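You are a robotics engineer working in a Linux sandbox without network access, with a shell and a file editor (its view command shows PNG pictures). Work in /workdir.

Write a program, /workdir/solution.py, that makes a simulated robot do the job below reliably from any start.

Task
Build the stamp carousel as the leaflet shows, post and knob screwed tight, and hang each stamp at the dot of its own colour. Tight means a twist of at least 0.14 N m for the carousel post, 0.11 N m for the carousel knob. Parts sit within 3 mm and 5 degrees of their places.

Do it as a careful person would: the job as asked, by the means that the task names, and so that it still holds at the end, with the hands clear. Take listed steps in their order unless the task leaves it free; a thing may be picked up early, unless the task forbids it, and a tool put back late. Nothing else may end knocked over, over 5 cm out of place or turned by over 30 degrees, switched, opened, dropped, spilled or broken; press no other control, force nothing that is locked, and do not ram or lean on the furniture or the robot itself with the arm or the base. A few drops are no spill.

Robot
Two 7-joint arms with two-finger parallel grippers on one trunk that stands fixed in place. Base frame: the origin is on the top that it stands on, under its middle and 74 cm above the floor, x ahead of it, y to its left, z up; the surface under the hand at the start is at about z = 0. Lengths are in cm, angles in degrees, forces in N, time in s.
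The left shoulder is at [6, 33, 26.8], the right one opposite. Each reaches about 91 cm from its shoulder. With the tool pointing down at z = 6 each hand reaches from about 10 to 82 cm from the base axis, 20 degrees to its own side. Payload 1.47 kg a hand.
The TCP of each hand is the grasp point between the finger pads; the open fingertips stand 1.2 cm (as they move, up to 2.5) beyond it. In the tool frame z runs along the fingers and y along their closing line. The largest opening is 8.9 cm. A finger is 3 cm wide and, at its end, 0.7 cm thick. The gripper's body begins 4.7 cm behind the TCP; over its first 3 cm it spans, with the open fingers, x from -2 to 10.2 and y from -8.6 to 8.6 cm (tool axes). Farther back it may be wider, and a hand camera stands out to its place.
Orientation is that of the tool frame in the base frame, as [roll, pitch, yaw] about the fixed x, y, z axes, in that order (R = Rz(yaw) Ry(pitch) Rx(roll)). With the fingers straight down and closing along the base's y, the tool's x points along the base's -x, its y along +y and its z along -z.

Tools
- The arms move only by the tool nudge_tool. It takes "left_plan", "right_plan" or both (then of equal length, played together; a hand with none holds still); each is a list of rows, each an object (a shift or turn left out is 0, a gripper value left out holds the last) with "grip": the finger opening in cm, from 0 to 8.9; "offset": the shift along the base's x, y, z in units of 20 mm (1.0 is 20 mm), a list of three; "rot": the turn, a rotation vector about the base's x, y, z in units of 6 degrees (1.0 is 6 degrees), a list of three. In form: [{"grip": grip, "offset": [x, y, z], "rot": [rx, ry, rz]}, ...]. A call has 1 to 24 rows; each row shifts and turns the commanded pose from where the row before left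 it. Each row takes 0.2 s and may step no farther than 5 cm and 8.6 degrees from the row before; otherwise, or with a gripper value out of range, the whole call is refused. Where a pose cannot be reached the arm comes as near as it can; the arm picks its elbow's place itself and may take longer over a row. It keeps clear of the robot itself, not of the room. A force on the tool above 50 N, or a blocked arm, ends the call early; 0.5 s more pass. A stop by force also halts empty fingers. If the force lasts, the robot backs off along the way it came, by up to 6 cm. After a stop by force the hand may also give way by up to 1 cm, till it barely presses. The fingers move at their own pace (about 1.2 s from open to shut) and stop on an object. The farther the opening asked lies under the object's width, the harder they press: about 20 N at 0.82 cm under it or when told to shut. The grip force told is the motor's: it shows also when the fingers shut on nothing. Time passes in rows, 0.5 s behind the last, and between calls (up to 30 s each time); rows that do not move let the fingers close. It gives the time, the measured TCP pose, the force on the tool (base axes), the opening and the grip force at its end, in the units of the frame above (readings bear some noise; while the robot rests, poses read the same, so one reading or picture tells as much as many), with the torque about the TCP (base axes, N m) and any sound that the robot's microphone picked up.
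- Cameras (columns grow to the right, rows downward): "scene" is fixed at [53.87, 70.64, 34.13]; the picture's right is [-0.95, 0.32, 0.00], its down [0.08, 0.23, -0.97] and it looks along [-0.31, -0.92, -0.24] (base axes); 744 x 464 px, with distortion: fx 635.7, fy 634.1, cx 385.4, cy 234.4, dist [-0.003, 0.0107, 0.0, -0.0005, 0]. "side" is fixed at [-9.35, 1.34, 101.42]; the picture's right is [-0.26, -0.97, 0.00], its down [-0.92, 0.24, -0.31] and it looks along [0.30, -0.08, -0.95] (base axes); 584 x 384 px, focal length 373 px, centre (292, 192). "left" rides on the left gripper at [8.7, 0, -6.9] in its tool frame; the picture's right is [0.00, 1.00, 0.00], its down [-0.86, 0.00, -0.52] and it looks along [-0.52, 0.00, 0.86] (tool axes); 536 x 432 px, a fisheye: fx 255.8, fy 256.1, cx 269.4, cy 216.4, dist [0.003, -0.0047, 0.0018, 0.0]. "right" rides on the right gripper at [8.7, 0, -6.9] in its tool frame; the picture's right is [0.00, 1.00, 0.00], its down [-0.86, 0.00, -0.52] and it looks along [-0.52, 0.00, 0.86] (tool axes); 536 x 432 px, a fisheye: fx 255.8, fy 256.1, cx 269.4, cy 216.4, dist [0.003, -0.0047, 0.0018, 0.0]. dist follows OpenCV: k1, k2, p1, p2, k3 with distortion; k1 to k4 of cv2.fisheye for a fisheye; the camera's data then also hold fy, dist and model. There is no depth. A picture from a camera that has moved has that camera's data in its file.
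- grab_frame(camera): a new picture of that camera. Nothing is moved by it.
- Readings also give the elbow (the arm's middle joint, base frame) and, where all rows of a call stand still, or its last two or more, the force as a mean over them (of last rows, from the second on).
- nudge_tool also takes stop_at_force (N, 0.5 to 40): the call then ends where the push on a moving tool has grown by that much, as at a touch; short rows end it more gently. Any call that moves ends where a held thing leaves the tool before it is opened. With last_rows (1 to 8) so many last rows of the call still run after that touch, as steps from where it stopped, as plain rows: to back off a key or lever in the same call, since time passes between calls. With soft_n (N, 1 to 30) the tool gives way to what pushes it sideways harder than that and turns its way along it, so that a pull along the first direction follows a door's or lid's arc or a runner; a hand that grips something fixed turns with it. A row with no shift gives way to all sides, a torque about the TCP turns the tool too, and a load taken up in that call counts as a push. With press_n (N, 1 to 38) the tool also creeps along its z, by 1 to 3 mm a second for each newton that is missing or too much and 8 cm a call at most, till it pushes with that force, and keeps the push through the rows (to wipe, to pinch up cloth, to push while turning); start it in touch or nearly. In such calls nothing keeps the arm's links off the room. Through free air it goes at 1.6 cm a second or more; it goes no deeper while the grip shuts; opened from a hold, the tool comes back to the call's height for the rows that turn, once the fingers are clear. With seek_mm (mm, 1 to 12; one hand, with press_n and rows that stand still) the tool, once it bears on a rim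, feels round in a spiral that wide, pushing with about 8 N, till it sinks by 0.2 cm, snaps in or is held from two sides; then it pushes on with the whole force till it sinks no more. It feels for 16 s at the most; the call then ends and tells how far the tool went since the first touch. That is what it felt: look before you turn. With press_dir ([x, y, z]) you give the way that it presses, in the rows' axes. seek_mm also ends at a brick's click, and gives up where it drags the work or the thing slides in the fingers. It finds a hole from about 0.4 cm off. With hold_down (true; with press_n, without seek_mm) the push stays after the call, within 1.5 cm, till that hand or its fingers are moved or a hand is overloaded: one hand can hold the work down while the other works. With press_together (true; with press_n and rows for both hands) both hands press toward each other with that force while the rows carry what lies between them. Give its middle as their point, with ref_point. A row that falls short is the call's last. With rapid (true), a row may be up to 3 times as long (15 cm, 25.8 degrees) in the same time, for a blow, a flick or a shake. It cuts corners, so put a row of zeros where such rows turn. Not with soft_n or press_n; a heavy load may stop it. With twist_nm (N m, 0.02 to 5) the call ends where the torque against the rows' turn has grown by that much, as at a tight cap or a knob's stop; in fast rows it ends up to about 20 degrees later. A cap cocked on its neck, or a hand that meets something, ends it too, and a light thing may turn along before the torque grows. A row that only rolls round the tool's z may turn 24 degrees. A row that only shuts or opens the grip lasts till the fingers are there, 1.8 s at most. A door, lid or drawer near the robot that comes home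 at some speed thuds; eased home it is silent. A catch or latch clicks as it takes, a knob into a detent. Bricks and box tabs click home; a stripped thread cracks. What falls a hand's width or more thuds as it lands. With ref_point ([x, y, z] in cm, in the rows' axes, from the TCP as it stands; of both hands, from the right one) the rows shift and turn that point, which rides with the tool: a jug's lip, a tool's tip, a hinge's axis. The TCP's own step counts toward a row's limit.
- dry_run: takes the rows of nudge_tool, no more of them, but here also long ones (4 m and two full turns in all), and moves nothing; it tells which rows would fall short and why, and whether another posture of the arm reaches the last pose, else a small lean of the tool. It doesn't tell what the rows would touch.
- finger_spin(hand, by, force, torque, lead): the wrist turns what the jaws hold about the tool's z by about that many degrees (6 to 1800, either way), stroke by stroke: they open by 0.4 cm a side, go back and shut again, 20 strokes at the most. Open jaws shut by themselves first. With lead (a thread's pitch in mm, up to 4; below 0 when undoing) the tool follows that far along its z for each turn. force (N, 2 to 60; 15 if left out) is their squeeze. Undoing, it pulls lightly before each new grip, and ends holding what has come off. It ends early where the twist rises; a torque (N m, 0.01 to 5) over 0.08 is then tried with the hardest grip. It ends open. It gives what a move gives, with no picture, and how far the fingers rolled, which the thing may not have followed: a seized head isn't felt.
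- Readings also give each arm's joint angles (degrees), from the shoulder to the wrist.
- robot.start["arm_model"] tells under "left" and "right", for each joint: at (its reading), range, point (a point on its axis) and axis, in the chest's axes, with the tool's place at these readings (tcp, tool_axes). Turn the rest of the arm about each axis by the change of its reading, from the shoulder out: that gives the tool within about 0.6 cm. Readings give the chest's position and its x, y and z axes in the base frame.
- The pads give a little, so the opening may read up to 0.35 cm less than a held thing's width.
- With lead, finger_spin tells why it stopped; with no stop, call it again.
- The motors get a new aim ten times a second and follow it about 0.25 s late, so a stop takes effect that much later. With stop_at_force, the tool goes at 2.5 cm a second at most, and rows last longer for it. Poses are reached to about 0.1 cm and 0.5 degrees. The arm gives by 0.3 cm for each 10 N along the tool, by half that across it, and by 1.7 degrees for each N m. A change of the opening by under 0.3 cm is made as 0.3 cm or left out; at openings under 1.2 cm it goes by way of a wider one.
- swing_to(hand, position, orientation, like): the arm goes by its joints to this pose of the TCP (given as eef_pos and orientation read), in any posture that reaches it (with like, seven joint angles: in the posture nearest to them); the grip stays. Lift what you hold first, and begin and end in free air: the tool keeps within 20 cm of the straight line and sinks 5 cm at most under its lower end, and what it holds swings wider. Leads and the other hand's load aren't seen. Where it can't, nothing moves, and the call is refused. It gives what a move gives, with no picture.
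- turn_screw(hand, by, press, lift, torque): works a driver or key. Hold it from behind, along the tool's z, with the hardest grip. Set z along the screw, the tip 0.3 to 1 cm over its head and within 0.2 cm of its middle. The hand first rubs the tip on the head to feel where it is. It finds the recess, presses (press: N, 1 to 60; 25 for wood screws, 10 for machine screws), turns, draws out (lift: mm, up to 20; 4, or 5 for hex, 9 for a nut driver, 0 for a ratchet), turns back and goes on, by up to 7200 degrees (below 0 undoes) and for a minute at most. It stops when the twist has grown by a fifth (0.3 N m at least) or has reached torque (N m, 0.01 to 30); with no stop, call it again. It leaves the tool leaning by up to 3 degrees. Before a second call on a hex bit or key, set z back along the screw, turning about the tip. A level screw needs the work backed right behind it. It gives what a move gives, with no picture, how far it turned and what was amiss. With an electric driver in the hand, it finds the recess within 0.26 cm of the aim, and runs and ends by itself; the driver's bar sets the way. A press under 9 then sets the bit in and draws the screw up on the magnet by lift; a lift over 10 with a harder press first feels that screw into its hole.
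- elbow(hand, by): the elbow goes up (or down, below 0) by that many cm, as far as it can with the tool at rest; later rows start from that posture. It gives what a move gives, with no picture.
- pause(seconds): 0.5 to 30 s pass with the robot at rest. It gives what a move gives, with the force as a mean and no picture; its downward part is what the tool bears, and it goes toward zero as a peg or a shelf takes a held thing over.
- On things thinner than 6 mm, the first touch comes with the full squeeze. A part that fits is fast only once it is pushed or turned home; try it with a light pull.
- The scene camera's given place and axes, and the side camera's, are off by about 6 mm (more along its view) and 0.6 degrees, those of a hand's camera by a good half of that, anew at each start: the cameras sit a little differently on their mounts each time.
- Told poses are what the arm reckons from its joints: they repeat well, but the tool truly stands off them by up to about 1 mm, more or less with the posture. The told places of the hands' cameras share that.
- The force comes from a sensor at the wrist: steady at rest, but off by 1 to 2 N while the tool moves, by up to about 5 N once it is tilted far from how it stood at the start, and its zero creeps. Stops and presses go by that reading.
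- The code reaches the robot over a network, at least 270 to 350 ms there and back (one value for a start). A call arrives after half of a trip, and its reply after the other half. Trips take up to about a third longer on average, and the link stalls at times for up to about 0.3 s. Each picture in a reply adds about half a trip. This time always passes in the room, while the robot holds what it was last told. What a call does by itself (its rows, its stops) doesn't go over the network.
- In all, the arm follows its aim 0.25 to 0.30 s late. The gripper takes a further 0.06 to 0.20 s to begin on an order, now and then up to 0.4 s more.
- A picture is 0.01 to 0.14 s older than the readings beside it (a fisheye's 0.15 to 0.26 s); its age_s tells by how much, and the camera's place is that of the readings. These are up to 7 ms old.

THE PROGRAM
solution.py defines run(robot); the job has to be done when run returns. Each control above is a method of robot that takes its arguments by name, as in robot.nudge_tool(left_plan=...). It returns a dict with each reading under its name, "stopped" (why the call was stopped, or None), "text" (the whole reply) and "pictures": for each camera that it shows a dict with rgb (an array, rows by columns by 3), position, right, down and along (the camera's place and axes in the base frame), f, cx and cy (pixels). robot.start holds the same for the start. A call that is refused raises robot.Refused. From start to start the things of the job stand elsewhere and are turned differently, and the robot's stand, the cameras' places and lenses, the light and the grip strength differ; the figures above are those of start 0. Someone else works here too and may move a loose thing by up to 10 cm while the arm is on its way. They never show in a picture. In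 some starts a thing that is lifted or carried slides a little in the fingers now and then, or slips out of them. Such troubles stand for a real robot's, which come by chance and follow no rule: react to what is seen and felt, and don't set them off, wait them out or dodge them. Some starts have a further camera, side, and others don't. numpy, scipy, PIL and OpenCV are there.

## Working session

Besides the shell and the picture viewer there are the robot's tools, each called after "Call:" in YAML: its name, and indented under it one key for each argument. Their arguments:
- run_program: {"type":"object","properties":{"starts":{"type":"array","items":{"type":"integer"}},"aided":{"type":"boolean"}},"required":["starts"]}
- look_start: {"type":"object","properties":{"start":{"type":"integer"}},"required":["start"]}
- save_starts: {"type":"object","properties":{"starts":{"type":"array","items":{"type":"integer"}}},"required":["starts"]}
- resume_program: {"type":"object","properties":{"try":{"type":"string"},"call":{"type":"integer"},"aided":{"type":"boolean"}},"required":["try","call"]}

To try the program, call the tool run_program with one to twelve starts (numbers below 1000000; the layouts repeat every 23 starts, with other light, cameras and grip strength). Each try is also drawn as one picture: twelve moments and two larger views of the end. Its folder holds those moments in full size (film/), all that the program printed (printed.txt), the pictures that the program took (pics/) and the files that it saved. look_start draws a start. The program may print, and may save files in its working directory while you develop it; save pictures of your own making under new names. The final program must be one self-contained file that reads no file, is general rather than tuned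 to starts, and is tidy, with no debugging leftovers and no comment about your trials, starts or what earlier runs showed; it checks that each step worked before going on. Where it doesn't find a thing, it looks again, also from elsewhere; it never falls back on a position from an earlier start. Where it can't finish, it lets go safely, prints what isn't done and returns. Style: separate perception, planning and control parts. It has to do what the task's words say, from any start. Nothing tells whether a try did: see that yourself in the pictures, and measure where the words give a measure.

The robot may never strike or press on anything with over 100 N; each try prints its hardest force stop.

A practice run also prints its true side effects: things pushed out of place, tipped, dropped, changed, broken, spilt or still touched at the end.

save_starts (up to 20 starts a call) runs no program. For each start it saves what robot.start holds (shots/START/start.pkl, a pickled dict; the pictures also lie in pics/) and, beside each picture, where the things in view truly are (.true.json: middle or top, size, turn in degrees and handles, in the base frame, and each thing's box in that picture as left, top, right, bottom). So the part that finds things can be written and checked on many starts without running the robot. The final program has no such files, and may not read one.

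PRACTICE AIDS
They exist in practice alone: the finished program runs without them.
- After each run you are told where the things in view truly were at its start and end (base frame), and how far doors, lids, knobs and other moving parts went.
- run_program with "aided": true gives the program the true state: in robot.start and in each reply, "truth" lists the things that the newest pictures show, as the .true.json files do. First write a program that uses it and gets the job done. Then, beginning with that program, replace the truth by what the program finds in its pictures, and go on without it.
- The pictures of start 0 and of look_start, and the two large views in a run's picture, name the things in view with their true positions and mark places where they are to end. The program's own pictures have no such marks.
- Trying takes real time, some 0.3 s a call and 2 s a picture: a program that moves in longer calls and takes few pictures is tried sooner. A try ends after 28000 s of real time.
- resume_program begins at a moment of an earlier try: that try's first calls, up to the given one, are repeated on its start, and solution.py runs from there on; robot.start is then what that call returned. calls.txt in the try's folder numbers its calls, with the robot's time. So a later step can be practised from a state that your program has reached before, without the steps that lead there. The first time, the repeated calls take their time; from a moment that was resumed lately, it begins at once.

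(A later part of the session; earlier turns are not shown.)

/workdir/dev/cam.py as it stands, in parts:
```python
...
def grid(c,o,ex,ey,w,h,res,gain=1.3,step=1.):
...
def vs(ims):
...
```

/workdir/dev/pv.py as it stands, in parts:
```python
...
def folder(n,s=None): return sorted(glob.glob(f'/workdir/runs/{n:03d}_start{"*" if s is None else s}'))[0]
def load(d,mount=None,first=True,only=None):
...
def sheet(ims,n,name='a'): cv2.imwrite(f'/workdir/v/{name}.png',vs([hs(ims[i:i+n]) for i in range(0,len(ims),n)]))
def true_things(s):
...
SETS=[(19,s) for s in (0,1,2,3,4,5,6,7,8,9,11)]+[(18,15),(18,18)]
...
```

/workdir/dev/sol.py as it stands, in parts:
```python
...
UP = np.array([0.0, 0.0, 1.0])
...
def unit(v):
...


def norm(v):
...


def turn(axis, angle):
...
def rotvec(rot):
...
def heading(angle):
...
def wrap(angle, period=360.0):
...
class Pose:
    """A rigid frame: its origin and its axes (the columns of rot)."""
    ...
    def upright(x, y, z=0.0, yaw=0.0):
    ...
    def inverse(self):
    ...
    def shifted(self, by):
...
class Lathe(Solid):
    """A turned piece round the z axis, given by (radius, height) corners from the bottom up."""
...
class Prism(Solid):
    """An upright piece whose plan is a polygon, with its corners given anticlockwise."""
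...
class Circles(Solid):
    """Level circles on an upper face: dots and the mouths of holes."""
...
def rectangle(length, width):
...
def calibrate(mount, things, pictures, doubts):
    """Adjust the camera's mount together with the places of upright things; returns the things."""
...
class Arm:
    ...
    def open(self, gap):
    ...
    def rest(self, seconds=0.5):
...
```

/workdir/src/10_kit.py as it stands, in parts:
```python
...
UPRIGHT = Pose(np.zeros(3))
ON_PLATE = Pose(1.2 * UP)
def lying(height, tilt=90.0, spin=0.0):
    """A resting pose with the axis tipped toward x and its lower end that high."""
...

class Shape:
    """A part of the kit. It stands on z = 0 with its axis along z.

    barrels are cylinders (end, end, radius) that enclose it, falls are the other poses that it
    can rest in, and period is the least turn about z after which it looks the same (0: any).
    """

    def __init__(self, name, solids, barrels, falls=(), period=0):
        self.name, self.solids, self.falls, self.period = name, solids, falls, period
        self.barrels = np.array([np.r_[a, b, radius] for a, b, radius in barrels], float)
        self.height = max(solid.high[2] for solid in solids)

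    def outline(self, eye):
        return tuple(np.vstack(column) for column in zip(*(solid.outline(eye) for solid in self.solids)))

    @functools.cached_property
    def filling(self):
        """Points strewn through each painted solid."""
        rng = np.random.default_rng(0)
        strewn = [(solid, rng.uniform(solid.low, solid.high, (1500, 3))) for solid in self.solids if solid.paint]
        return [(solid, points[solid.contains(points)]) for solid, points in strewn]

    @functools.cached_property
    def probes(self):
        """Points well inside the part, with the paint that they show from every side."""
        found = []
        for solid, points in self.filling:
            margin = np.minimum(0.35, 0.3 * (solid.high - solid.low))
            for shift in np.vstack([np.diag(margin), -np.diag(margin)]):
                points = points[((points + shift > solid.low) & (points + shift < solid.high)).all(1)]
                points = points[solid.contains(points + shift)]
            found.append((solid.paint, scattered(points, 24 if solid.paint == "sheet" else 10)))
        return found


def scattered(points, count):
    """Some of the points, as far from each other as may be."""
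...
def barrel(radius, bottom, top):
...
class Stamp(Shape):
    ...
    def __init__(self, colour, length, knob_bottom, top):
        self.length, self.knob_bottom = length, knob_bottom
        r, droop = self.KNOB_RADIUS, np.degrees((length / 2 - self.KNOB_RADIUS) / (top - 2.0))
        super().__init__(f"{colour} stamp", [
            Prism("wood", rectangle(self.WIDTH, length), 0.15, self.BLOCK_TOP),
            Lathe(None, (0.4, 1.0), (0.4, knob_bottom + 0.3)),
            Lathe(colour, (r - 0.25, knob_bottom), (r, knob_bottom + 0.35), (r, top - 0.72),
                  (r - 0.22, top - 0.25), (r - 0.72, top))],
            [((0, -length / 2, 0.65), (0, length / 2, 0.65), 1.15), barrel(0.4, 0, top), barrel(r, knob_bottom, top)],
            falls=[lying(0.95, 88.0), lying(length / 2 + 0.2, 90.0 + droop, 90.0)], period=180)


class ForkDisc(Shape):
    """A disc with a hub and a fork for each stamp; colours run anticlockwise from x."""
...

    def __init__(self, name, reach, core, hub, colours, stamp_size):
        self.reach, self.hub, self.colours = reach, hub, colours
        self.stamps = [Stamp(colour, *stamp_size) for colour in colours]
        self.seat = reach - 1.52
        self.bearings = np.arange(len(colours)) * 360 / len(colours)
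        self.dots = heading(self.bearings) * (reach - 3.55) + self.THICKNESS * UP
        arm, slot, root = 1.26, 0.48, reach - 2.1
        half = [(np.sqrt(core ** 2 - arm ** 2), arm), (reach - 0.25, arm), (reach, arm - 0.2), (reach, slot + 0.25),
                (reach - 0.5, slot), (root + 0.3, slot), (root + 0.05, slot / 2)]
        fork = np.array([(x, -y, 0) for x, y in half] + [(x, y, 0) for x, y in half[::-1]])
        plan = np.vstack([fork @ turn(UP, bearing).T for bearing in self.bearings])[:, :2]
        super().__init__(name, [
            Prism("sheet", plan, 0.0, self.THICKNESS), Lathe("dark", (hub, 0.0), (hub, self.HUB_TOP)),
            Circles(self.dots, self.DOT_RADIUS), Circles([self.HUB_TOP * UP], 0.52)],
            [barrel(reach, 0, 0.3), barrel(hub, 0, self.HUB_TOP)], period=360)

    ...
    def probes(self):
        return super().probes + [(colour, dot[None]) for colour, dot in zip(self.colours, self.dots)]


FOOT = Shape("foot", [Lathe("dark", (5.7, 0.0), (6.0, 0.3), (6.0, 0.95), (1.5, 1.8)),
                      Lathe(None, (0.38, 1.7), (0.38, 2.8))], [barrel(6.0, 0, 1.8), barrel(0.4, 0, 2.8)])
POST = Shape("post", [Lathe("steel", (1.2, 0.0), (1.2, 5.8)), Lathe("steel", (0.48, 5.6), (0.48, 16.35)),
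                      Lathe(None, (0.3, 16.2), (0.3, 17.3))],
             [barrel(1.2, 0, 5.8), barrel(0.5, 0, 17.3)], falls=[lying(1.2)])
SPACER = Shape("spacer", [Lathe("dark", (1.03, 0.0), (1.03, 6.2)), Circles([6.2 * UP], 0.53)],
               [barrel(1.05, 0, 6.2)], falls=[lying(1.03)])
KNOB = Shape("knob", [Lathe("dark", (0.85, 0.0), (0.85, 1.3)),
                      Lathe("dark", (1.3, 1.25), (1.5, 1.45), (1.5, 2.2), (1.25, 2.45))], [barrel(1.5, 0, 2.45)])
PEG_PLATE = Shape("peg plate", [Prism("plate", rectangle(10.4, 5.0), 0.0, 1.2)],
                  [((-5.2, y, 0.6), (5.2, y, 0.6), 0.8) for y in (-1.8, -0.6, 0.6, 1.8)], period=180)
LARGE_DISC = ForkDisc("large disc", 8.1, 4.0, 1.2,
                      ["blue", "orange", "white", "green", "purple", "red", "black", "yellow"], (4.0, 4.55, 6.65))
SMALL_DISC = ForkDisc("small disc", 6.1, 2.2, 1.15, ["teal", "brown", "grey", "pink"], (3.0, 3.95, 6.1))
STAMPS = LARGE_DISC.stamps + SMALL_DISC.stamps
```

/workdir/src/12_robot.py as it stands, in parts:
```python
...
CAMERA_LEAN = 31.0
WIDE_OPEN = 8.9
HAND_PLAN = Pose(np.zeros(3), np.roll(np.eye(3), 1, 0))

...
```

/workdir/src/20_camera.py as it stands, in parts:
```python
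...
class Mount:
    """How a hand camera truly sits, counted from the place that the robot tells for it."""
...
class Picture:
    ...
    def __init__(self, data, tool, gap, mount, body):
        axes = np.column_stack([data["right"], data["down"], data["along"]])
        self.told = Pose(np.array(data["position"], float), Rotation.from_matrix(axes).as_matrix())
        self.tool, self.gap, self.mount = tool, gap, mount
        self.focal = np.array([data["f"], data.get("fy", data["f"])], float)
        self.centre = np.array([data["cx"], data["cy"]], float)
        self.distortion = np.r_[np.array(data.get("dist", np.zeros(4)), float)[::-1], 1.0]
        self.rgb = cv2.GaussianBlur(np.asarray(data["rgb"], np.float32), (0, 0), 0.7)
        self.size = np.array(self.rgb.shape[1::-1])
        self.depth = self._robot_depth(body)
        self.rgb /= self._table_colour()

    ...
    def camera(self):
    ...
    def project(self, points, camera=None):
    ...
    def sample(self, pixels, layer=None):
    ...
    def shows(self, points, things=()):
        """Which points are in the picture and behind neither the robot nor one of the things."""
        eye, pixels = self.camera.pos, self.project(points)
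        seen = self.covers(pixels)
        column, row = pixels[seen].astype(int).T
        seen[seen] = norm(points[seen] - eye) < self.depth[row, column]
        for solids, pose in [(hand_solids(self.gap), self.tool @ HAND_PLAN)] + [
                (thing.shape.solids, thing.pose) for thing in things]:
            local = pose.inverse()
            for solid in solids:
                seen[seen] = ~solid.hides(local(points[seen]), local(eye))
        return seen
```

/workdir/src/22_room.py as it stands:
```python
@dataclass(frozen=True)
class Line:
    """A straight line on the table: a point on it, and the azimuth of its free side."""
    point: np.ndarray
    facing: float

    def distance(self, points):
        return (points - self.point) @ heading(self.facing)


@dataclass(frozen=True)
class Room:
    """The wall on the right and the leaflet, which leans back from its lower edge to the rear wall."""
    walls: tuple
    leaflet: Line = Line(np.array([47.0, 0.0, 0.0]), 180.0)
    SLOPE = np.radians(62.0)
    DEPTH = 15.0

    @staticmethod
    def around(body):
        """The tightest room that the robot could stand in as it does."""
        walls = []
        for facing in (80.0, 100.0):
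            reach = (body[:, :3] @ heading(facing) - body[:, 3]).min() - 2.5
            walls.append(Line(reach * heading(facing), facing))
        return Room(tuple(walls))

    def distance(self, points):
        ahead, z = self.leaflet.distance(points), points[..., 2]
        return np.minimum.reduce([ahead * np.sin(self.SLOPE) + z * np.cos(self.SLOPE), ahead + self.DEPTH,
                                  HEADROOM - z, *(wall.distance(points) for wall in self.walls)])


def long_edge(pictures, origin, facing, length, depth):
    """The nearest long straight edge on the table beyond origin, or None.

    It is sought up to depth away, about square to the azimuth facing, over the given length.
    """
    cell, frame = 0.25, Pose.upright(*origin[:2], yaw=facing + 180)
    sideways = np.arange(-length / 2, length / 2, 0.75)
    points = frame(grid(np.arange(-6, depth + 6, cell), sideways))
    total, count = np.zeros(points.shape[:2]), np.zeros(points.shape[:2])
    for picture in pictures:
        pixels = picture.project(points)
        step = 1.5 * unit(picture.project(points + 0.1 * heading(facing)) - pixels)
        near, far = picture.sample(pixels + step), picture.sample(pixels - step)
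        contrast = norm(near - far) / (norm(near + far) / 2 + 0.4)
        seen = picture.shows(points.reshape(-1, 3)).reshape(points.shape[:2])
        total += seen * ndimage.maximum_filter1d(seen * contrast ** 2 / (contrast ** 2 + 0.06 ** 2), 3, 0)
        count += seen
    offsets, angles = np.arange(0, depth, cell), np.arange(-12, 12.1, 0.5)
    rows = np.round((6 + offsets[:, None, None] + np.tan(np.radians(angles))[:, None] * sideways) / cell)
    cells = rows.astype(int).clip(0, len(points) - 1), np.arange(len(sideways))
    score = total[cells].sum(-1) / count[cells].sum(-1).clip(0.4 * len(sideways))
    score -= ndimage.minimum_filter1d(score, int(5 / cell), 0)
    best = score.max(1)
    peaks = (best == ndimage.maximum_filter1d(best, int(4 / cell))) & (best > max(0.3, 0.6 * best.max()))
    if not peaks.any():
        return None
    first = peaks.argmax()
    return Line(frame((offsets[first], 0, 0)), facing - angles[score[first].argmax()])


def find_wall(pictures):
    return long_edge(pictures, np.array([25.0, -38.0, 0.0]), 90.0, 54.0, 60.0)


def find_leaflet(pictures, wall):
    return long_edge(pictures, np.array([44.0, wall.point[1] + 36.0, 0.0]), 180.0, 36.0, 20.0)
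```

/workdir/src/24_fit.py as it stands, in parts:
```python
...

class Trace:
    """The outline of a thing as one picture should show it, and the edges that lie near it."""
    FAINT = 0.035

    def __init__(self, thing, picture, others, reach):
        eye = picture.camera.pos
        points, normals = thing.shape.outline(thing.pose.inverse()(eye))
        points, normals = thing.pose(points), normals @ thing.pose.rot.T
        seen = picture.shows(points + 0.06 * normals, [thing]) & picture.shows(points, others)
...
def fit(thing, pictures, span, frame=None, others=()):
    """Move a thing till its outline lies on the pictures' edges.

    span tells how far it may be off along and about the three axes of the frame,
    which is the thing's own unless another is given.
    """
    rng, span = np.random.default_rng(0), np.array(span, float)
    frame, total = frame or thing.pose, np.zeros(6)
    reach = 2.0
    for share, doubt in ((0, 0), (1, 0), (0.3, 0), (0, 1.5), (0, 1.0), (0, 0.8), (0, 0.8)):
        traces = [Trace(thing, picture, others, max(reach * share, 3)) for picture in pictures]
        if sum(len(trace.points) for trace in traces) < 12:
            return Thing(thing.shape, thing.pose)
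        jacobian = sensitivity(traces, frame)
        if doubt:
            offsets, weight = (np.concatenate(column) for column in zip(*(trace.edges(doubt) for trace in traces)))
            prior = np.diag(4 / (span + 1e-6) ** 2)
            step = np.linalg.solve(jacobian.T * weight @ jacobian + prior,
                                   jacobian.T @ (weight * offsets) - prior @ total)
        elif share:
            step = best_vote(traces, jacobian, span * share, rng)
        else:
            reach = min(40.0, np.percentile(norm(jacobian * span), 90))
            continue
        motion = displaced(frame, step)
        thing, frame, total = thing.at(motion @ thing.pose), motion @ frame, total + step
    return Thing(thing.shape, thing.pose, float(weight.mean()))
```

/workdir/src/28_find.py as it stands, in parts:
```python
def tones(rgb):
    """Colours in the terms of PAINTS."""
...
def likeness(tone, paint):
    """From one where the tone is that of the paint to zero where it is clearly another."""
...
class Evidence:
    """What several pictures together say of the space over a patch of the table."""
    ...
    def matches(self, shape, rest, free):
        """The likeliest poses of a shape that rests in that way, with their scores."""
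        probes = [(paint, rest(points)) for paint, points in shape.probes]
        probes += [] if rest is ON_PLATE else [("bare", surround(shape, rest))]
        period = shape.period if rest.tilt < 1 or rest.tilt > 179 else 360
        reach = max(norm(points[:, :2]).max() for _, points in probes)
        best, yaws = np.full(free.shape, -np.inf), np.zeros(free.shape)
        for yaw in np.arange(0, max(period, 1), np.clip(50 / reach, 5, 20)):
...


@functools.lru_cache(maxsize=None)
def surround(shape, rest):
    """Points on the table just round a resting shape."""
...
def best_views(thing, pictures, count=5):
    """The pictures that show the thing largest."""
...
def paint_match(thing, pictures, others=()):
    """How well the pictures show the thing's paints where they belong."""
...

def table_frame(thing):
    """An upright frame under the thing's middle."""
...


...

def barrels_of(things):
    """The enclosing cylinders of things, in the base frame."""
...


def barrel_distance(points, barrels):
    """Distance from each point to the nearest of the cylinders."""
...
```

```bash
cd /workdir && python3 - <<'E'
def sub(p,a,b,cnt=1):
    s=open(p).read(); assert a in s,(p,a); open(p,'w').write(s.replace(a,b) if cnt==0 else s.replace(a,b,cnt))
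def cut(p,a,b,new):
    s=open(p).read(); i=s.index(a); j=s.index(b,i) if b else len(s); open(p,'w').write(s[:i]+new+s[j:])
K='src/10_kit.py'
cut(K,'class Shape:','    def outline','''@dataclass(frozen=True)
class Handle:
    """Where a part is gripped: how high on its axis, how wide it is there, and the tool's leans."""
    height: float
    width: float
    leans: tuple = (0,)


class Shape:
    """A part of the kit. It stands on z = 0 with its axis along z.

    barrels are cylinders (end, end, radius) that enclose it, and period is the least turn about z
    after which it looks the same (0: any). It stands in one of the poses stands and may come to
    lie in one of falls; it is then gripped by its handle or by its side_handle.
    """

    def __init__(self, name, solids, barrels, handle=None, side_handle=None, stands=(UPRIGHT,), falls=(), period=0):
        self.name, self.solids, self.period = name, solids, period
        self.handle, self.side_handle, self.stands, self.falls = handle, side_handle or handle, stands, falls
        self.barrels = np.array([np.r_[a, b, radius] for a, b, radius in barrels], float)
        self.height = max(solid.high[2] for solid in solids)
        self.radius = max(norm(np.maximum(-solid.low, solid.high)[:2]) / (2 ** 0.5 if solid.round else 1)
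                          for solid in solids)

''')
sub(K,'''        self.radius = max(norm(np.maximum(-solid.low, solid.high)[:2]) / (2 ** 0.5 if solid.round else 1)
                          for solid in solids)
''','')
sub(K,'''    @functools.cached_property
    def probes(self):
        """Points well''','''    @functools.cached_property
    def hull(self):
        """Points that span the part."""
        return scattered(np.vstack([points for _, points in self.filling]), 36)

    @functools.cached_property
    def radius(self):
        return norm(self.hull[:, :2]).max() + 0.1

    @functools.cached_property
    def probes(self):
        """Points well''')
sub(K,'''barrel(r, knob_bottom, top)],
''','''barrel(r, knob_bottom, top)],
            Handle(top - 1.05, 2.25, (0, -20, 20, -40, 40)),
''')
sub(K,'def __init__(self, name, reach, core, hub, colours, stamp_size):\n        self.reach, self.hub, self.colours = reach, hub, colours','def __init__(self, name, reach, core, hub, leans, colours, stamp_size):\n        self.reach, self.colours = reach, colours')
sub(K,'barrel(hub, 0, self.HUB_TOP)], period=360)','barrel(hub, 0, self.HUB_TOP)], Handle(1.4, 2 * hub, leans), period=360)')
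sub(K,'''for colour, dot in zip(self.colours, self.dots)]
''','''for colour, dot in zip(self.colours, self.dots)]

    def place_of(self, stamp):
        """How the stamp hangs in its fork: block across the fork, label outward."""
        bearing = self.bearings[self.stamps.index(stamp)]
        return Pose(self.seat * heading(bearing) + (self.THICKNESS - stamp.knob_bottom) * UP, turn(UP, bearing))
''')
cut(K,'POST = Shape',None,'''POST = Shape("post", [Lathe("steel", (1.2, 0.0), (1.2, 5.8)), Lathe("steel", (0.48, 5.6), (0.48, 16.35)),
                      Lathe(None, (0.3, 16.2), (0.3, 17.3))], [barrel(1.2, 0, 5.8), barrel(0.5, 0, 17.3)],
             Handle(11.65, 1.0), Handle(4.6, 2.4), stands=(UPRIGHT, ON_PLATE), falls=[lying(1.2)])
COLLAR = Handle(2.6, 2.4, (-46, -54, 66))
SPACER = Shape("spacer", [Lathe("dark", (1.03, 0.0), (1.03, 6.2)), Circles([6.2 * UP], 0.53)], [barrel(1.05, 0, 6.2)],
               Handle(4.25, 2.1, (0, -20, 20)), stands=(UPRIGHT, ON_PLATE), falls=[lying(1.03)])
KNOB = Shape("knob", [Lathe("dark", (0.85, 0.0), (0.85, 1.3)),
                      Lathe("dark", (1.3, 1.25), (1.5, 1.45), (1.5, 2.2), (1.25, 2.45))], [barrel(1.5, 0, 2.45)],
             Handle(1.65, 3.0, (0, 20)), stands=(UPRIGHT, ON_PLATE), falls=[lying(1.5)])
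PEG_PLATE = Shape("peg plate", [Prism("plate", rectangle(10.4, 5.0), 0.0, 1.2)],
                  [((-5.2, y, 0.6), (5.2, y, 0.6), 0.8) for y in (-1.8, -0.6, 0.6, 1.8)], period=180)
LARGE_DISC = ForkDisc("large disc", 8.1, 4.0, 1.2, (40, 48),
                      ["blue", "orange", "white", "green", "purple", "red", "black", "yellow"], (4.0, 4.55, 6.65))
SMALL_DISC = ForkDisc("small disc", 6.1, 2.2, 1.15, (0, 20), ["teal", "brown", "grey", "pink"], (3.0, 3.95, 6.1))
DISC_OF = {stamp: disc for disc in (LARGE_DISC, SMALL_DISC) for stamp in disc.stamps}
KIT = [FOOT, PEG_PLATE, POST, LARGE_DISC, SMALL_DISC, *DISC_OF, SPACER, KNOB]

# The stack on the foot: the height of each part's lower end, the height of the tip that it goes
# over, and how far above its seat a thread stops it until it is turned.
SEAT = {POST: 1.8, LARGE_DISC: 7.6, SPACER: 9.8, SMALL_DISC: 16.0, KNOB: 18.3}
TIP = {shape: FOOT.height if shape is POST else SEAT[POST] + POST.height for shape in SEAT}
THREAD = {POST: 0.6, KNOB: 0.6}
''')
C='src/20_camera.py'
sub(C,'self.tool, self.gap, self.mount = tool, gap, mount','self.tool, self.gap, self.mount, self.load = tool, gap, mount, []')
sub(C,'(thing.shape.solids, thing.pose) for thing in things]','(thing.shape.solids, thing.pose) for thing in [*self.load, *things]]')
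sub(C,'behind neither the robot nor one of the things','behind neither the robot, its load nor the things')
R='src/22_room.py'
sub(R,'SLOPE = np.radians(62.0)','SLOPE = np.radians(60.0)')
cut(R,'def long_edge',None,'''def find_wall(pictures):
    """The nearest long straight edge on the right of the table, or None."""
    cell, depth, frame = 0.25, 60.0, Pose.upright(25.0, -38.0, yaw=-90.0)
    sideways = np.arange(-27, 27, 0.75)
    points = frame(grid(np.arange(-6, depth + 6, cell), sideways))
    total, count = np.zeros(points.shape[:2]), np.zeros(points.shape[:2])
    for picture in pictures:
        pixels = picture.project(points)
        step = 1.5 * unit(picture.project(points + (0, 0.1, 0)) - pixels)
        near, far = picture.sample(pixels + step), picture.sample(pixels - step)
        contrast = norm(near - far) / (norm(near + far) / 2 + 0.4)
        seen = picture.shows(points)
        total += seen * ndimage.maximum_filter1d(seen * contrast ** 2 / (contrast ** 2 + 0.06 ** 2), 3, 0)
        count += seen
    offsets, angles = np.arange(0, depth, cell), np.arange(-12, 12.1, 0.5)
    rows = np.round((6 + offsets[:, None, None] + np.tan(np.radians(angles))[:, None] * sideways) / cell)
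    cells = rows.astype(int).clip(0, len(points) - 1), np.arange(len(sideways))
    score = total[cells].sum(-1) / count[cells].sum(-1).clip(0.4 * len(sideways))
    score -= ndimage.minimum_filter1d(score, int(5 / cell), 0)
    best = score.max(1)
    peaks = (best == ndimage.maximum_filter1d(best, int(4 / cell))) & (best > max(0.3, 0.6 * best.max()))
    if not peaks.any():
        return None
    first = peaks.argmax()
    return Line(frame((offsets[first], 0, 0)), 90.0 - angles[score[first].argmax()])


def find_leaflet(pictures, wall):
    """The leaflet's lower edge: where its print looks the same from every place. None if nowhere."""
    sideways, upward, _ = np.moveaxis(grid(np.arange(-18, 18, 0.5), np.arange(3, 22, 0.5)), -1, 0)[..., None]
    best, best_agreement = None, 0.6
    for ahead in np.arange(18, 42, 0.5):
        point, seen = wall.point + 36 * heading(wall.facing) + ahead * heading(wall.facing - 90), None
        for facing in wall.facing + 90 + np.array([0, -2, 2, -4, 4]):
            slope = UP * np.sin(Room.SLOPE) - heading(facing) * np.cos(Room.SLOPE)
            points = point + sideways * heading(facing + 90) + upward * slope
            seen = np.array([picture.shows(points) for picture in pictures]) if seen is None else seen
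            grey = np.array([picture.sample(picture.project(points)).mean(-1) for picture in pictures])
            detail = ndimage.gaussian_filter(grey, (0, 0.8, 0.8)) - ndimage.gaussian_filter(grey, (0, 3, 3))
            detail = detail.clip(-0.1, 0.1) * seen
            power = (detail ** 2).sum(0)
            agreement = (detail.sum(0) ** 2 - power).sum() / (((seen.sum(0) - 1) * power).sum() + 1.0)
            if agreement > best_agreement:
                best, best_agreement = Line(point, facing), agreement
    return best
''')
F='src/24_fit.py'
cut(F,'@dataclass(frozen=True)\nclass Thing','class Trace','''@dataclass(frozen=True)
class Thing:
    """A shape at a pose.

    support is the share of its outline that pictures bore out, and label is the weight of what
    has been seen of a stamp's label facing the way that the pose says.
    """
    shape: Shape
    pose: Pose
    support: float = 0.0
    label: float = 0.0

    def at(self, pose):
        return replace(self, pose=pose)

    @property
    def middle(self):
        return self.pose(self.shape.height / 2 * UP)

    @property
    def stands(self):
        return self.pose.tilt < 20


''')
sub(F,'return Thing(thing.shape, thing.pose)\n','return replace(thing, support=0.0)\n')
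sub(F,'return Thing(thing.shape, thing.pose, float(weight.mean()))','return replace(thing, support=float(weight.mean()))')
D='src/28_find.py'
sub(D,'''        probes += [] if rest is ON_PLATE else [("bare", surround(shape, rest))]
''','''        probes += [("plate" if rest is ON_PLATE else "bare", surround(shape, rest) + floor_of(rest) * UP)]
''')
sub(D,'''@functools.lru_cache(maxsize=None)
def surround''','''def floor_of(rest):
    return rest.pos[2] if rest is ON_PLATE else 0.0


@functools.lru_cache(maxsize=None)
def surround''')
cut(D,'def table_frame','def barrels_of','''def read_label(stamp, pictures, others=()):
    """The stamp with its front on the side that looks less like bare wood."""
    along = np.linspace(-1, 1, 7) * (stamp.shape.length / 2 - 0.6)
    lead = stamp.label
    for side, picture in itertools.product((1, -1), pictures):
        face = stamp.pose([(side * 0.98, y, z) for y in along for z in (0.55, 0.72, 0.9)])
        ray, seen = picture.camera.pos - face.mean(0), picture.shows(face, [stamp, *others])
        pixels = picture.focal[0] * side * (ray @ stamp.pose.rot[:, 0]) / (ray @ ray)
        if pixels > 1.5 and seen.mean() > 0.5:
            _, red, blue = tones(picture.sample(picture.project(face[seen]))).mean(0)
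            lead += side * np.clip(0.27 - (red - blue), -0.1, 0.1) * min(pixels - 1.5, 4.0)
    return replace(stamp, pose=stamp.pose @ Pose.upright(0, 0, yaw=0 if lead >= 0 else 180), label=abs(lead))


def fit_on_table(thing, pictures, reach, others=()):
    """Fit a resting thing, which can only slide and turn. Returns it with a score up to about one."""
    turns = thing.shape.period or not thing.stands
    span, frame = (reach, reach, 0, 0, 0, 16 if turns else 0), Pose.upright(*thing.middle[:2])
    best = fit(thing, pictures, span, frame, others)
    if isinstance(thing.shape, Stamp) and thing.stands and best.support < 0.6:
        turned = [best.at(best.pose @ Pose.upright(0, 0, yaw=yaw)) for yaw in (-60, -30, 30, 60, 90)]
        best = max([best] + [fit(stamp, pictures, span, frame, others) for stamp in turned], key=lambda t: t.support)
    return best, best.support * paint_match(best, pictures, others)


def fit_in_hand(load, picture):
    """Fit a held thing, given in the tool's frame; the pads let it slide and swing between them."""
    thing, closing = load.at(picture.tool @ load.pose), picture.tool.rot[:, 1]
    axis = unit(thing.pose.axis - (thing.pose.axis @ closing) * closing)
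    frame = Pose(picture.tool((0, 0, PAD_DEPTH)), np.column_stack([np.cross(closing, axis), closing, axis]))
    fits = [fit(thing, [picture], (0.3 * k, 0.06, 0.4 * k, 0.5, 3 * k, 12 if load.shape.period else 0), frame)
            for k in (1, 3)]
    best = fits[fits[1].support > fits[0].support + 0.04]
    return best.at(picture.tool.inverse() @ best.pose)


def find(shape, evidence, known, rests):
    """The best match for the shape where no known thing is, and its score; None and 0 if none."""
    barrels = barrels_of(known)
    matches = sorted((match for rest in rests for match in evidence.matches(
        shape, rest, barrel_distance(evidence.points + (floor_of(rest) + 0.7) * UP, barrels) > 0.1)),
        key=lambda match: -match[0])
    found = [(None, 0.0)]
    for score, pose in matches[:4]:
        if score > 0.25 and score > 0.7 * matches[0][0]:
            thing = Thing(shape, pose)
            found.append(fit_on_table(thing, best_views(thing, evidence.pictures), 0.9, known))
    return max(found, key=lambda pair: pair[1])


class Clutter:
    """Whatever else stands on the table: the space through which no picture shows bare table."""
    LEVELS = range(1, 36, 2)

    def __init__(self, evidence, known, room):
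        ground = evidence.points + 0.6 * UP
        solid = (barrel_distance(ground, barrels_of(known)) > 1.6) & (room.distance(ground) > 1.5)
        layers = []
        for index in self.LEVELS:
            tone, seen = evidence.level(index)
            bare = ((likeness(tone, "bare") > 0.5) & seen).sum(0)
            solid = ndimage.binary_opening(solid & (seen.sum(0) > 1) & (bare <= 0.15 * seen.sum(0)), np.ones((2, 2)))
            layers.append(ndimage.maximum_filter(solid, 2)[::2, ::2])
        self.cell, self.corner = 2 * evidence.CELL, ground[0, 0]
        free = ~np.stack(layers, -1)
        self.field = ndimage.distance_transform_edt(free) * self.cell - 0.6 if not free.all() else free * 100.0

    def distance(self, points):
        cells = (points - self.corner) / self.cell
        inside = cells.clip(0, np.array(self.field.shape) - 1)
        return np.hypot(ndimage.map_coordinates(self.field, np.moveaxis(inside, -1, 0), order=1).clip(0),
                        norm(cells - inside) * self.cell)


''')
sub('src/12_robot.py','WIDE_OPEN = 8.9\n','PAD_DEPTH = 1.75\n')
E
cat > src/30_bench.py <<'E'
class Bench:
    """What is known of the table: the room, the parts of the kit, and whatever else stands there."""
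    SEEN = 0.33

    def __init__(self, room):
        self.room, self.clutter, self.calibrated = room, None, False
        self.things, self.mounted = {}, set()

    def others(self, *shapes):
        return [thing for shape, thing in self.things.items() if shape not in shapes]

    def loose(self):
        return [shape for shape in self.things if shape.handle and shape not in self.mounted]

    def forget(self, shape):
        self.things.pop(shape, None)
        self.mounted.discard(shape)

    def seat(self, shape):
        """Where a part belongs on the carousel as that now stands."""
        if shape in DISC_OF:
            return self.things[DISC_OF[shape]].pose @ DISC_OF[shape].place_of(shape)
        yaw = self.things[LARGE_DISC].pose.yaw if shape is SMALL_DISC else 0.0
        return Pose.upright(*self.things[FOOT].pose.pos[:2], SEAT[shape], yaw)

    def put(self, thing, mounted=False):
        """Note where a thing is; what rides on it goes along."""
        shape = thing.shape
        if shape is FOOT and self.mounted:
            shift = thing.pose.pos - self.seat(POST).pos * (1, 1, 0)
            self.things.update({s: self.things[s].at(self.things[s].pose.shifted(shift)) for s in self.mounted})
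        elif shape in self.mounted:
            motion = thing.pose @ self.things[shape].pose.inverse()
            self.things.update({s: self.things[s].at(motion @ self.things[s].pose)
                                for s in self.mounted if DISC_OF.get(s) is shape})
        self.things[shape] = thing
        self.mounted |= {shape} if mounted else set()

    def note_room(self, pictures, leaflet=False):
        wall = find_wall(pictures)
        if wall:
            self.room = Room((wall,), leaflet and find_leaflet(pictures, wall) or self.room.leaflet)

    def refit(self, shape, pictures):
        """Look for a resting thing where it was last seen, and tell whether it is there."""
        others, views = self.others(shape), best_views(self.things[shape], pictures)
        thing, score = fit_on_table(self.things[shape], views, 0.7, others) if views else (None, 0.0)
        if score > self.SEEN:
            self.put(read_label(thing, pictures, others) if shape in DISC_OF else thing)
        return score > self.SEEN

    def gone(self, picture):
        """The loose parts that the picture should show well but doesn't."""
        return [shape for shape in self.loose() for thing, others in [(self.things[shape], self.others(shape))]
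                if norm(thing.middle - picture.camera.pos) < 32
                and picture.shows(thing.pose(shape.hull), others).mean() > 0.85
                and paint_match(thing, [picture], others) < 0.35]

    def refit_disc(self, disc, pictures):
        """Follow a mounted disc, which spins and rocks on the post, and tell whether it is seen."""
        for _ in range(2):
            known, others = self.things[disc], self.others(disc)
            level = Pose.upright(*self.seat(disc).pos, known.pose.yaw)
            thing = fit(known.at(level), pictures, (0.15, 0.15, 0.12, 2.5, 2.5, 10), others=others)
            if thing.support * paint_match(thing, pictures, others) > self.SEEN:
                self.put(thing)
                return True
            spun = [known.at(level @ Pose.upright(0, 0, yaw=yaw)) for yaw in range(0, 360, 5)]
            self.put(max(spun, key=lambda thing: paint_match(thing, pictures)))
        return False

    def refit_mounted(self, shape, pictures):
        """Measure a mounted part that isn't a disc, and tell whether it is seen near its seat."""
        span = (0.6, 0.5, 0.3, 3, 3, 14) if shape in DISC_OF else (0.2, 0.2, 0.8, 0, 0, 0)
        thing, others = self.things[shape].at(self.seat(shape)), self.others(shape)
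        thing = fit(thing, pictures, span, thing.pose @ Pose(shape.handle.height * UP), others)
        seen = thing.support * paint_match(thing, pictures, others) > self.SEEN * 0.7
        if seen:
            self.put(thing)
        return seen

    def error(self, shape):
        """How far a mounted part is from its place, as a distance and an angle."""
        seat, thing = self.seat(shape), self.things[shape]
        askew = norm(rotvec(thing.pose.rot @ seat.rot.T)) if shape.period else thing.pose.tilt
        return norm(thing.middle - thing.at(seat).middle), askew

    def take_stock(self, pictures, held=None):
        """Check every resting thing against the pictures of a survey, and seek those that are not there."""
        wall = self.room.walls[0].point[1]
        corners = (-8, wall - 4), (60, wall + 84)
        if not self.calibrated:
            foot, score = find(FOOT, Evidence(pictures, *corners), [], FOOT.stands)
            if score < self.SEEN / 2:
                return
            calibrate(pictures[0].mount, [foot], pictures, (4, 3, 2, 1))
        evidence = Evidence(pictures, *corners)
        missing = [shape for shape in KIT if shape is not held and shape not in self.mounted
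                   and not (shape in self.things and self.refit(shape, pictures))]
        for shape in missing:
            self.things.pop(shape, None) if shape is not FOOT else None
        for shape in missing:
            self._seek(shape, evidence)
        if not self.calibrated:
            for thing in calibrate(pictures[0].mount, [t for t in self.others() if t.stands], pictures, (1.5, 1, 0.8)):
                self.put(thing)
            self.calibrated = True
        self.clutter = Clutter(evidence, self.others(), self.room)

    def _seek(self, shape, evidence):
        known = [thing for thing in self.others(shape) if shape is not FOOT or thing.shape not in self.mounted]
        thing, score = find(shape, evidence, known, shape.stands)
        if score < 0.55 and shape.falls:
            thing, score = max((thing, score), find(shape, evidence, known, shape.falls), key=lambda pair: pair[1])
        if score > self.SEEN:
            self.put(read_label(thing, evidence.pictures, known) if shape in DISC_OF else thing)
E
cat > dev/t_find.py <<'E'
from pv import *
ims=[]
for n,s in SETS[int(sys.argv[1]):int(sys.argv[2])]:
    m=Mount(); P,L=load(folder(n,s),m); T=true_things(s); TT={t.shape:t for t in T.values()}; t0=time.time()
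    B=Bench(None or Room(())); B.note_room(P,True); B.take_stock(P); out=[]
    for sh in KIT:
        t=B.things.get(sh)
        if t is None: out.append(sh.name+' NONE'); continue
        e=''
        if sh in TT:
            d=norm(t.pose.pos-TT[sh].pose.pos); a=wrap(t.pose.yaw-TT[sh].pose.yaw) if sh.period else 0
            if d>.15 or abs(a)>2: e='!!%.1f,%.0f'%(d,a)
        out.append('%s %.0f%s%s'%(sh.name[:3],100*t.support,'/%.1f'%t.label if sh in DISC_OF else '',e))
    print(s,'%.0fs'%(time.time()-t0),'%.1f'%B.room.leaflet.point[0],' '.join(out))
    h=(B.clutter.field<0).sum(-1); im=cv2.applyColorMap((h*14).astype(np.uint8),cv2.COLORMAP_JET); im[h==0]=200; im=cv2.resize(im,None,fx=3,fy=3,interpolation=0)
    for t in B.others():
        for p in t.pose(t.shape.hull): cv2.circle(im,tuple(int(v) for v in ((p-B.clutter.corner)[1::-1]/.8*3)),1,(0,0,0),-1)
    cv2.putText(im,str(s),(4,16),0,.6,(0,0,0),2); ims.append(np.pad(im,((2,2),(2,2),(0,0))))
    pickle.dump(dict(room=B.room,clutter=B.clutter,things={t.shape.name:(t.pose,t.label) for t in B.others()}),open(f'/tmp/bench{s}.pkl','wb'))
sheet(ims,4,'c'+sys.argv[1])
E
python3 dev/build.py && cd dev && (python3 t_find.py 0 7 > /tmp/a.txt 2>&1 & python3 t_find.py 7 13 > /tmp/b.txt 2>&1; wait; cat /tmp/a.txt /tmp/b.txt; python3 -c "
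from cam import *
cv2.imwrite('/workdir/v/a.png',vs([cv2.imread('/workdir/v/c0.png'),cv2.imread('/workdir/v/c7.png')]))")
```

```text
1458 lines
Traceback (most recent call last):
  File "/workdir/dev/t_find.py", line 4, in <module>
    m=Mount(); P,L=load(folder(n,s),m); T=true_things(s); TT={t.shape:t for t in T.values()}; t0=time.time()
                                          ~~~~~~~~~~~^^^
  File "/workdir/dev/pv.py", line 45, in true_things
    if 'stamp' in n: out[c]=Thing(next(x for x in STAMPS if x.name.startswith(c)),Pose.upright(x,y,z,t['yaw']-90))
                                                  ^^^^^^
NameError: name 'STAMPS' is not defined
Traceback (most recent call last):
  File "/workdir/dev/t_find.py", line 4, in <module>
    m=Mount(); P,L=load(folder(n,s),m); T=true_things(s); TT={t.shape:t for t in T.values()}; t0=time.time()
                                          ~~~~~~~~~~~^^^
  File "/workdir/dev/pv.py", line 45, in true_things
    if 'stamp' in n: out[c]=Thing(next(x for x in STAMPS if x.name.startswith(c)),Pose.upright(x,y,z,t['yaw']-90))
                                                  ^^^^^^
NameError: name 'STAMPS' is not defined[ WARN:0@0.011] global loadsave.cpp:275 findDecoder imread_('/workdir/v/c0.png'): can't open/read file: check file path/integrity
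[ WARN:0@0.011] global loadsave.cpp:275 findDecoder imread_('/workdir/v/c7.png'): can't open/read file: check file path/integrity
Traceback (most recent call last):
  File "<string>", line 3, in <module>
    cv2.imwrite('/workdir/v/a.png',vs([cv2.imread('/workdir/v/c0.png'),cv2.imread('/workdir/v/c7.png')]))
                                   ~~^^^^^^^^^^^^^^^^^^^^^^^^^^^^^^^^^^^^^^^^^^^^^^^^^^^^^^^^^^^^^^^^^^^
  File "/workdir/dev/cam.py", line 66, in vs
    W=max(i.shape[1] for i in ims); return np.vstack([np.pad(i,((0,0),(0,W-i.shape[1]),(0,0))) for i in ims])
  File "/workdir/dev/cam.py", line 66, in <genexpr>
    W=max(i.shape[1] for i in ims); return np.vstack([np.pad(i,((0,0),(0,W-i.shape[1]),(0,0))) for i in ims])
          ^^^^^^^
AttributeError: 'NoneType' object has no attribute 'shape'
```

View /workdir/v/a.png

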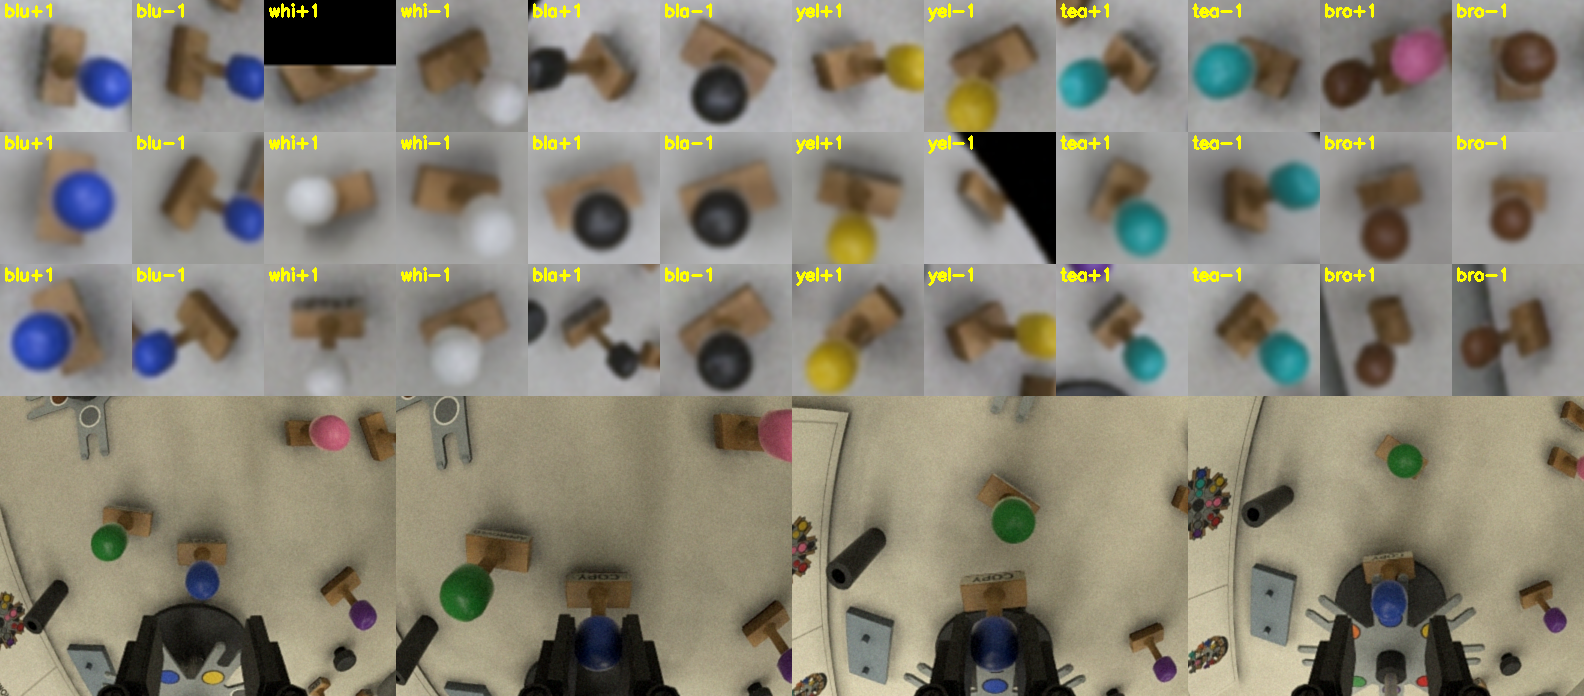

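```bash
cd /workdir/dev && sed -i 's/for x in STAMPS/for x in DISC_OF/' pv.py && cat > ed.py <<'E'
def sub(p,a,b):
    p='/workdir/'+p; s=open(p).read(); assert s.count(a)==1,(p,a,s.count(a)); open(p,'w').write(s.replace(a,b))
def cut(p,a,b,new):
    p='/workdir/'+p; s=open(p).read(); i=s.index(a); j=s.index(b,i) if b else len(s); open(p,'w').write(s[:i]+new+s[j:])
E
(python3 t_find.py 0 7 > /tmp/a.txt 2>&1 & python3 t_find.py 7 13 > /tmp/b.txt 2>&1; wait; cat /tmp/a.txt /tmp/b.txt; python3 -c "
from cam import *
cv2.imwrite('/workdir/v/a.png',vs([cv2.imread('/workdir/v/c0.png'),cv2.imread('/workdir/v/c7.png')]))")
```

```text
0 37s 54.0 foo 94!!0.2,0 peg 74 pos 69 lar 70!!0.2,0 sma 75!!0.2,0 blu 64/0.8 ora 67/0.2 whi 61/0.7 gre 69/0.7 pur 63/0.3 red 72/0.0 bla 71/0.2 yel 73/0.0 tea 65/0.5 bro 66/0.5 gre 57/0.2 pin 68/1.2 spa 81 kno 95
1 35s 54.6 foo 96!!0.2,0 peg 73 pos 61 lar 66!!0.2,0 sma 71!!0.2,0 blu 64/0.0 ora 68/0.6 whi 51/0.6 gre 68/0.0!!0.2,-180 pur 74/0.9 red 70/0.1!!0.2,0 bla 67/0.0!!0.2,0 yel 71/0.0!!0.2,-0 tea 66/0.3 bro 64/0.0!!0.1,2 gre 70/0.4!!0.2,-1 pin 62/0.0 spa 85 kno 96
2 39s 50.5 foo 95 peg 81 pos 64 lar 69 sma 75 blu 66/0.0 ora 74/0.1 whi 59/1.5 gre 69/0.5 pur 84/0.4 red 72/0.2 bla 76/0.6 yel 77/0.4 tea 71/0.1 bro 76/0.0 gre 79/0.3 pin 60/0.6 spa 96 kno 97
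3 34s 47.0 foo 95 peg 71 pos 67 lar 72 sma 73 blu 60/0.0!!0.1,180 ora 61/0.4 whi 61/0.3 gre 68/0.2 pur 63/0.5 red 71/0.0 bla 68/1.0 yel 68/1.1 tea 70/0.0 bro 66/0.2 gre 67/0.4 pin 68/0.0!!0.1,180 spa 71 kno 96
4 38s 54.2 foo 95 peg 72 pos 62 lar 62 sma 69 blu 62/0.6 ora 63/0.2 whi 55/0.0 gre 57/0.8 pur 63/0.7 red 69/0.0!!0.1,-179 bla 62/0.0!!0.1,180 yel 65/0.5 tea 65/0.5 bro 58/0.3 gre 64/0.0 pin 66/1.2 spa 85 kno 92
5 33s 53.0 foo 95 peg 76 pos 65 lar 67 sma 69 blu 59/0.1 ora 68/0.7 whi 60/1.2 gre 64/0.0!!0.0,-180 pur 67/0.8 red 72/0.6 bla 66/0.9 yel 69/1.0 tea 61/0.7 bro 65/0.0 gre 69/0.1 pin 63/0.8 spa 79 kno 89
6 27s 51.7 foo 96 peg 77 pos 58 lar 65 sma 67 blu 67/0.6 ora 72/0.4 whi 57/1.5 gre 61/0.5!!0.2,-1 pur 73/0.3 red 68/0.1 bla 63/0.1 yel 75/0.7 tea 67/0.0 bro 69/0.5 gre 69/0.7 pin 64/0.2 spa 86 kno 95
7 34s 51.1 foo 94 peg 78 pos 70 lar 71!!0.2,-0 sma 73 blu 65/0.0!!0.1,179 ora 75/0.4 whi 67/0.8 gre 70/0.0!!0.1,180 pur 66/0.2 red 74/0.1 bla 71/0.1 yel 73/0.7 tea 71/1.0 bro 70/0.0 gre 77/0.4 pin 65/0.9 spa 94 kno 94
8 32s 51.9 foo 95 peg 70 pos 68 lar 71 sma 77 blu 66/0.5 ora 73/0.3 whi 57/0.1 gre 68/0.1!!0.0,-179 pur 68/0.9 red 80/0.7 bla 72/0.0 yel 78/0.4 tea 71/0.0 bro 73/0.1 gre 69/0.2 pin 65/0.3 spa 86 kno 97
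9 39s 51.2 foo 92 peg 75 pos 63 lar 60 sma 63 blu 56/0.0!!0.1,-180 ora 64/0.5 whi 52/0.8 gre 63/0.4 pur 66/0.2 red 63/0.2!!0.2,0 bla 68/0.2 yel 65/0.4 tea 57/0.2 bro 68/0.0!!0.0,179 gre 62/0.1 pin 68/0.8 spa 81 kno 90
11 37s 53.9 foo 93 peg 72 pos 61 lar 66!!0.2,-0 sma 73 blu 59/0.2 ora 59/0.3 whi 55/0.2 gre 67/0.5 pur 71/1.2 red 70/0.9 bla 76/0.6 yel 67/0.5 tea 67/0.1 bro 69/1.3 gre 66/0.1 pin 63/0.7 spa 89 kno 94
15 36s 50.7 foo 94 peg 75 pos 67 lar 68!!0.2,-0 sma 73 blu 66/0.5 ora 69/0.7 whi 58/1.0 gre 66/0.2 pur 70/0.3 red 72/0.0 bla 65/0.1 yel 74/0.0 tea 70/0.6 bro 73/1.5 gre 71/0.5 pin 67/0.3 spa 88 kno 96
18 33s 50.9 foo 95 peg 76 pos 64 lar 67 sma 77 blu 70/0.8 ora 63/0.1 whi 62/1.2 gre 68/0.6 pur 68/0.8 red 77/1.1 bla 67/0.0 yel 75/0.3 tea 68/0.3 bro 73/0.1 gre 74/1.0 pin 79/1.2 spa 93 kno 98
```

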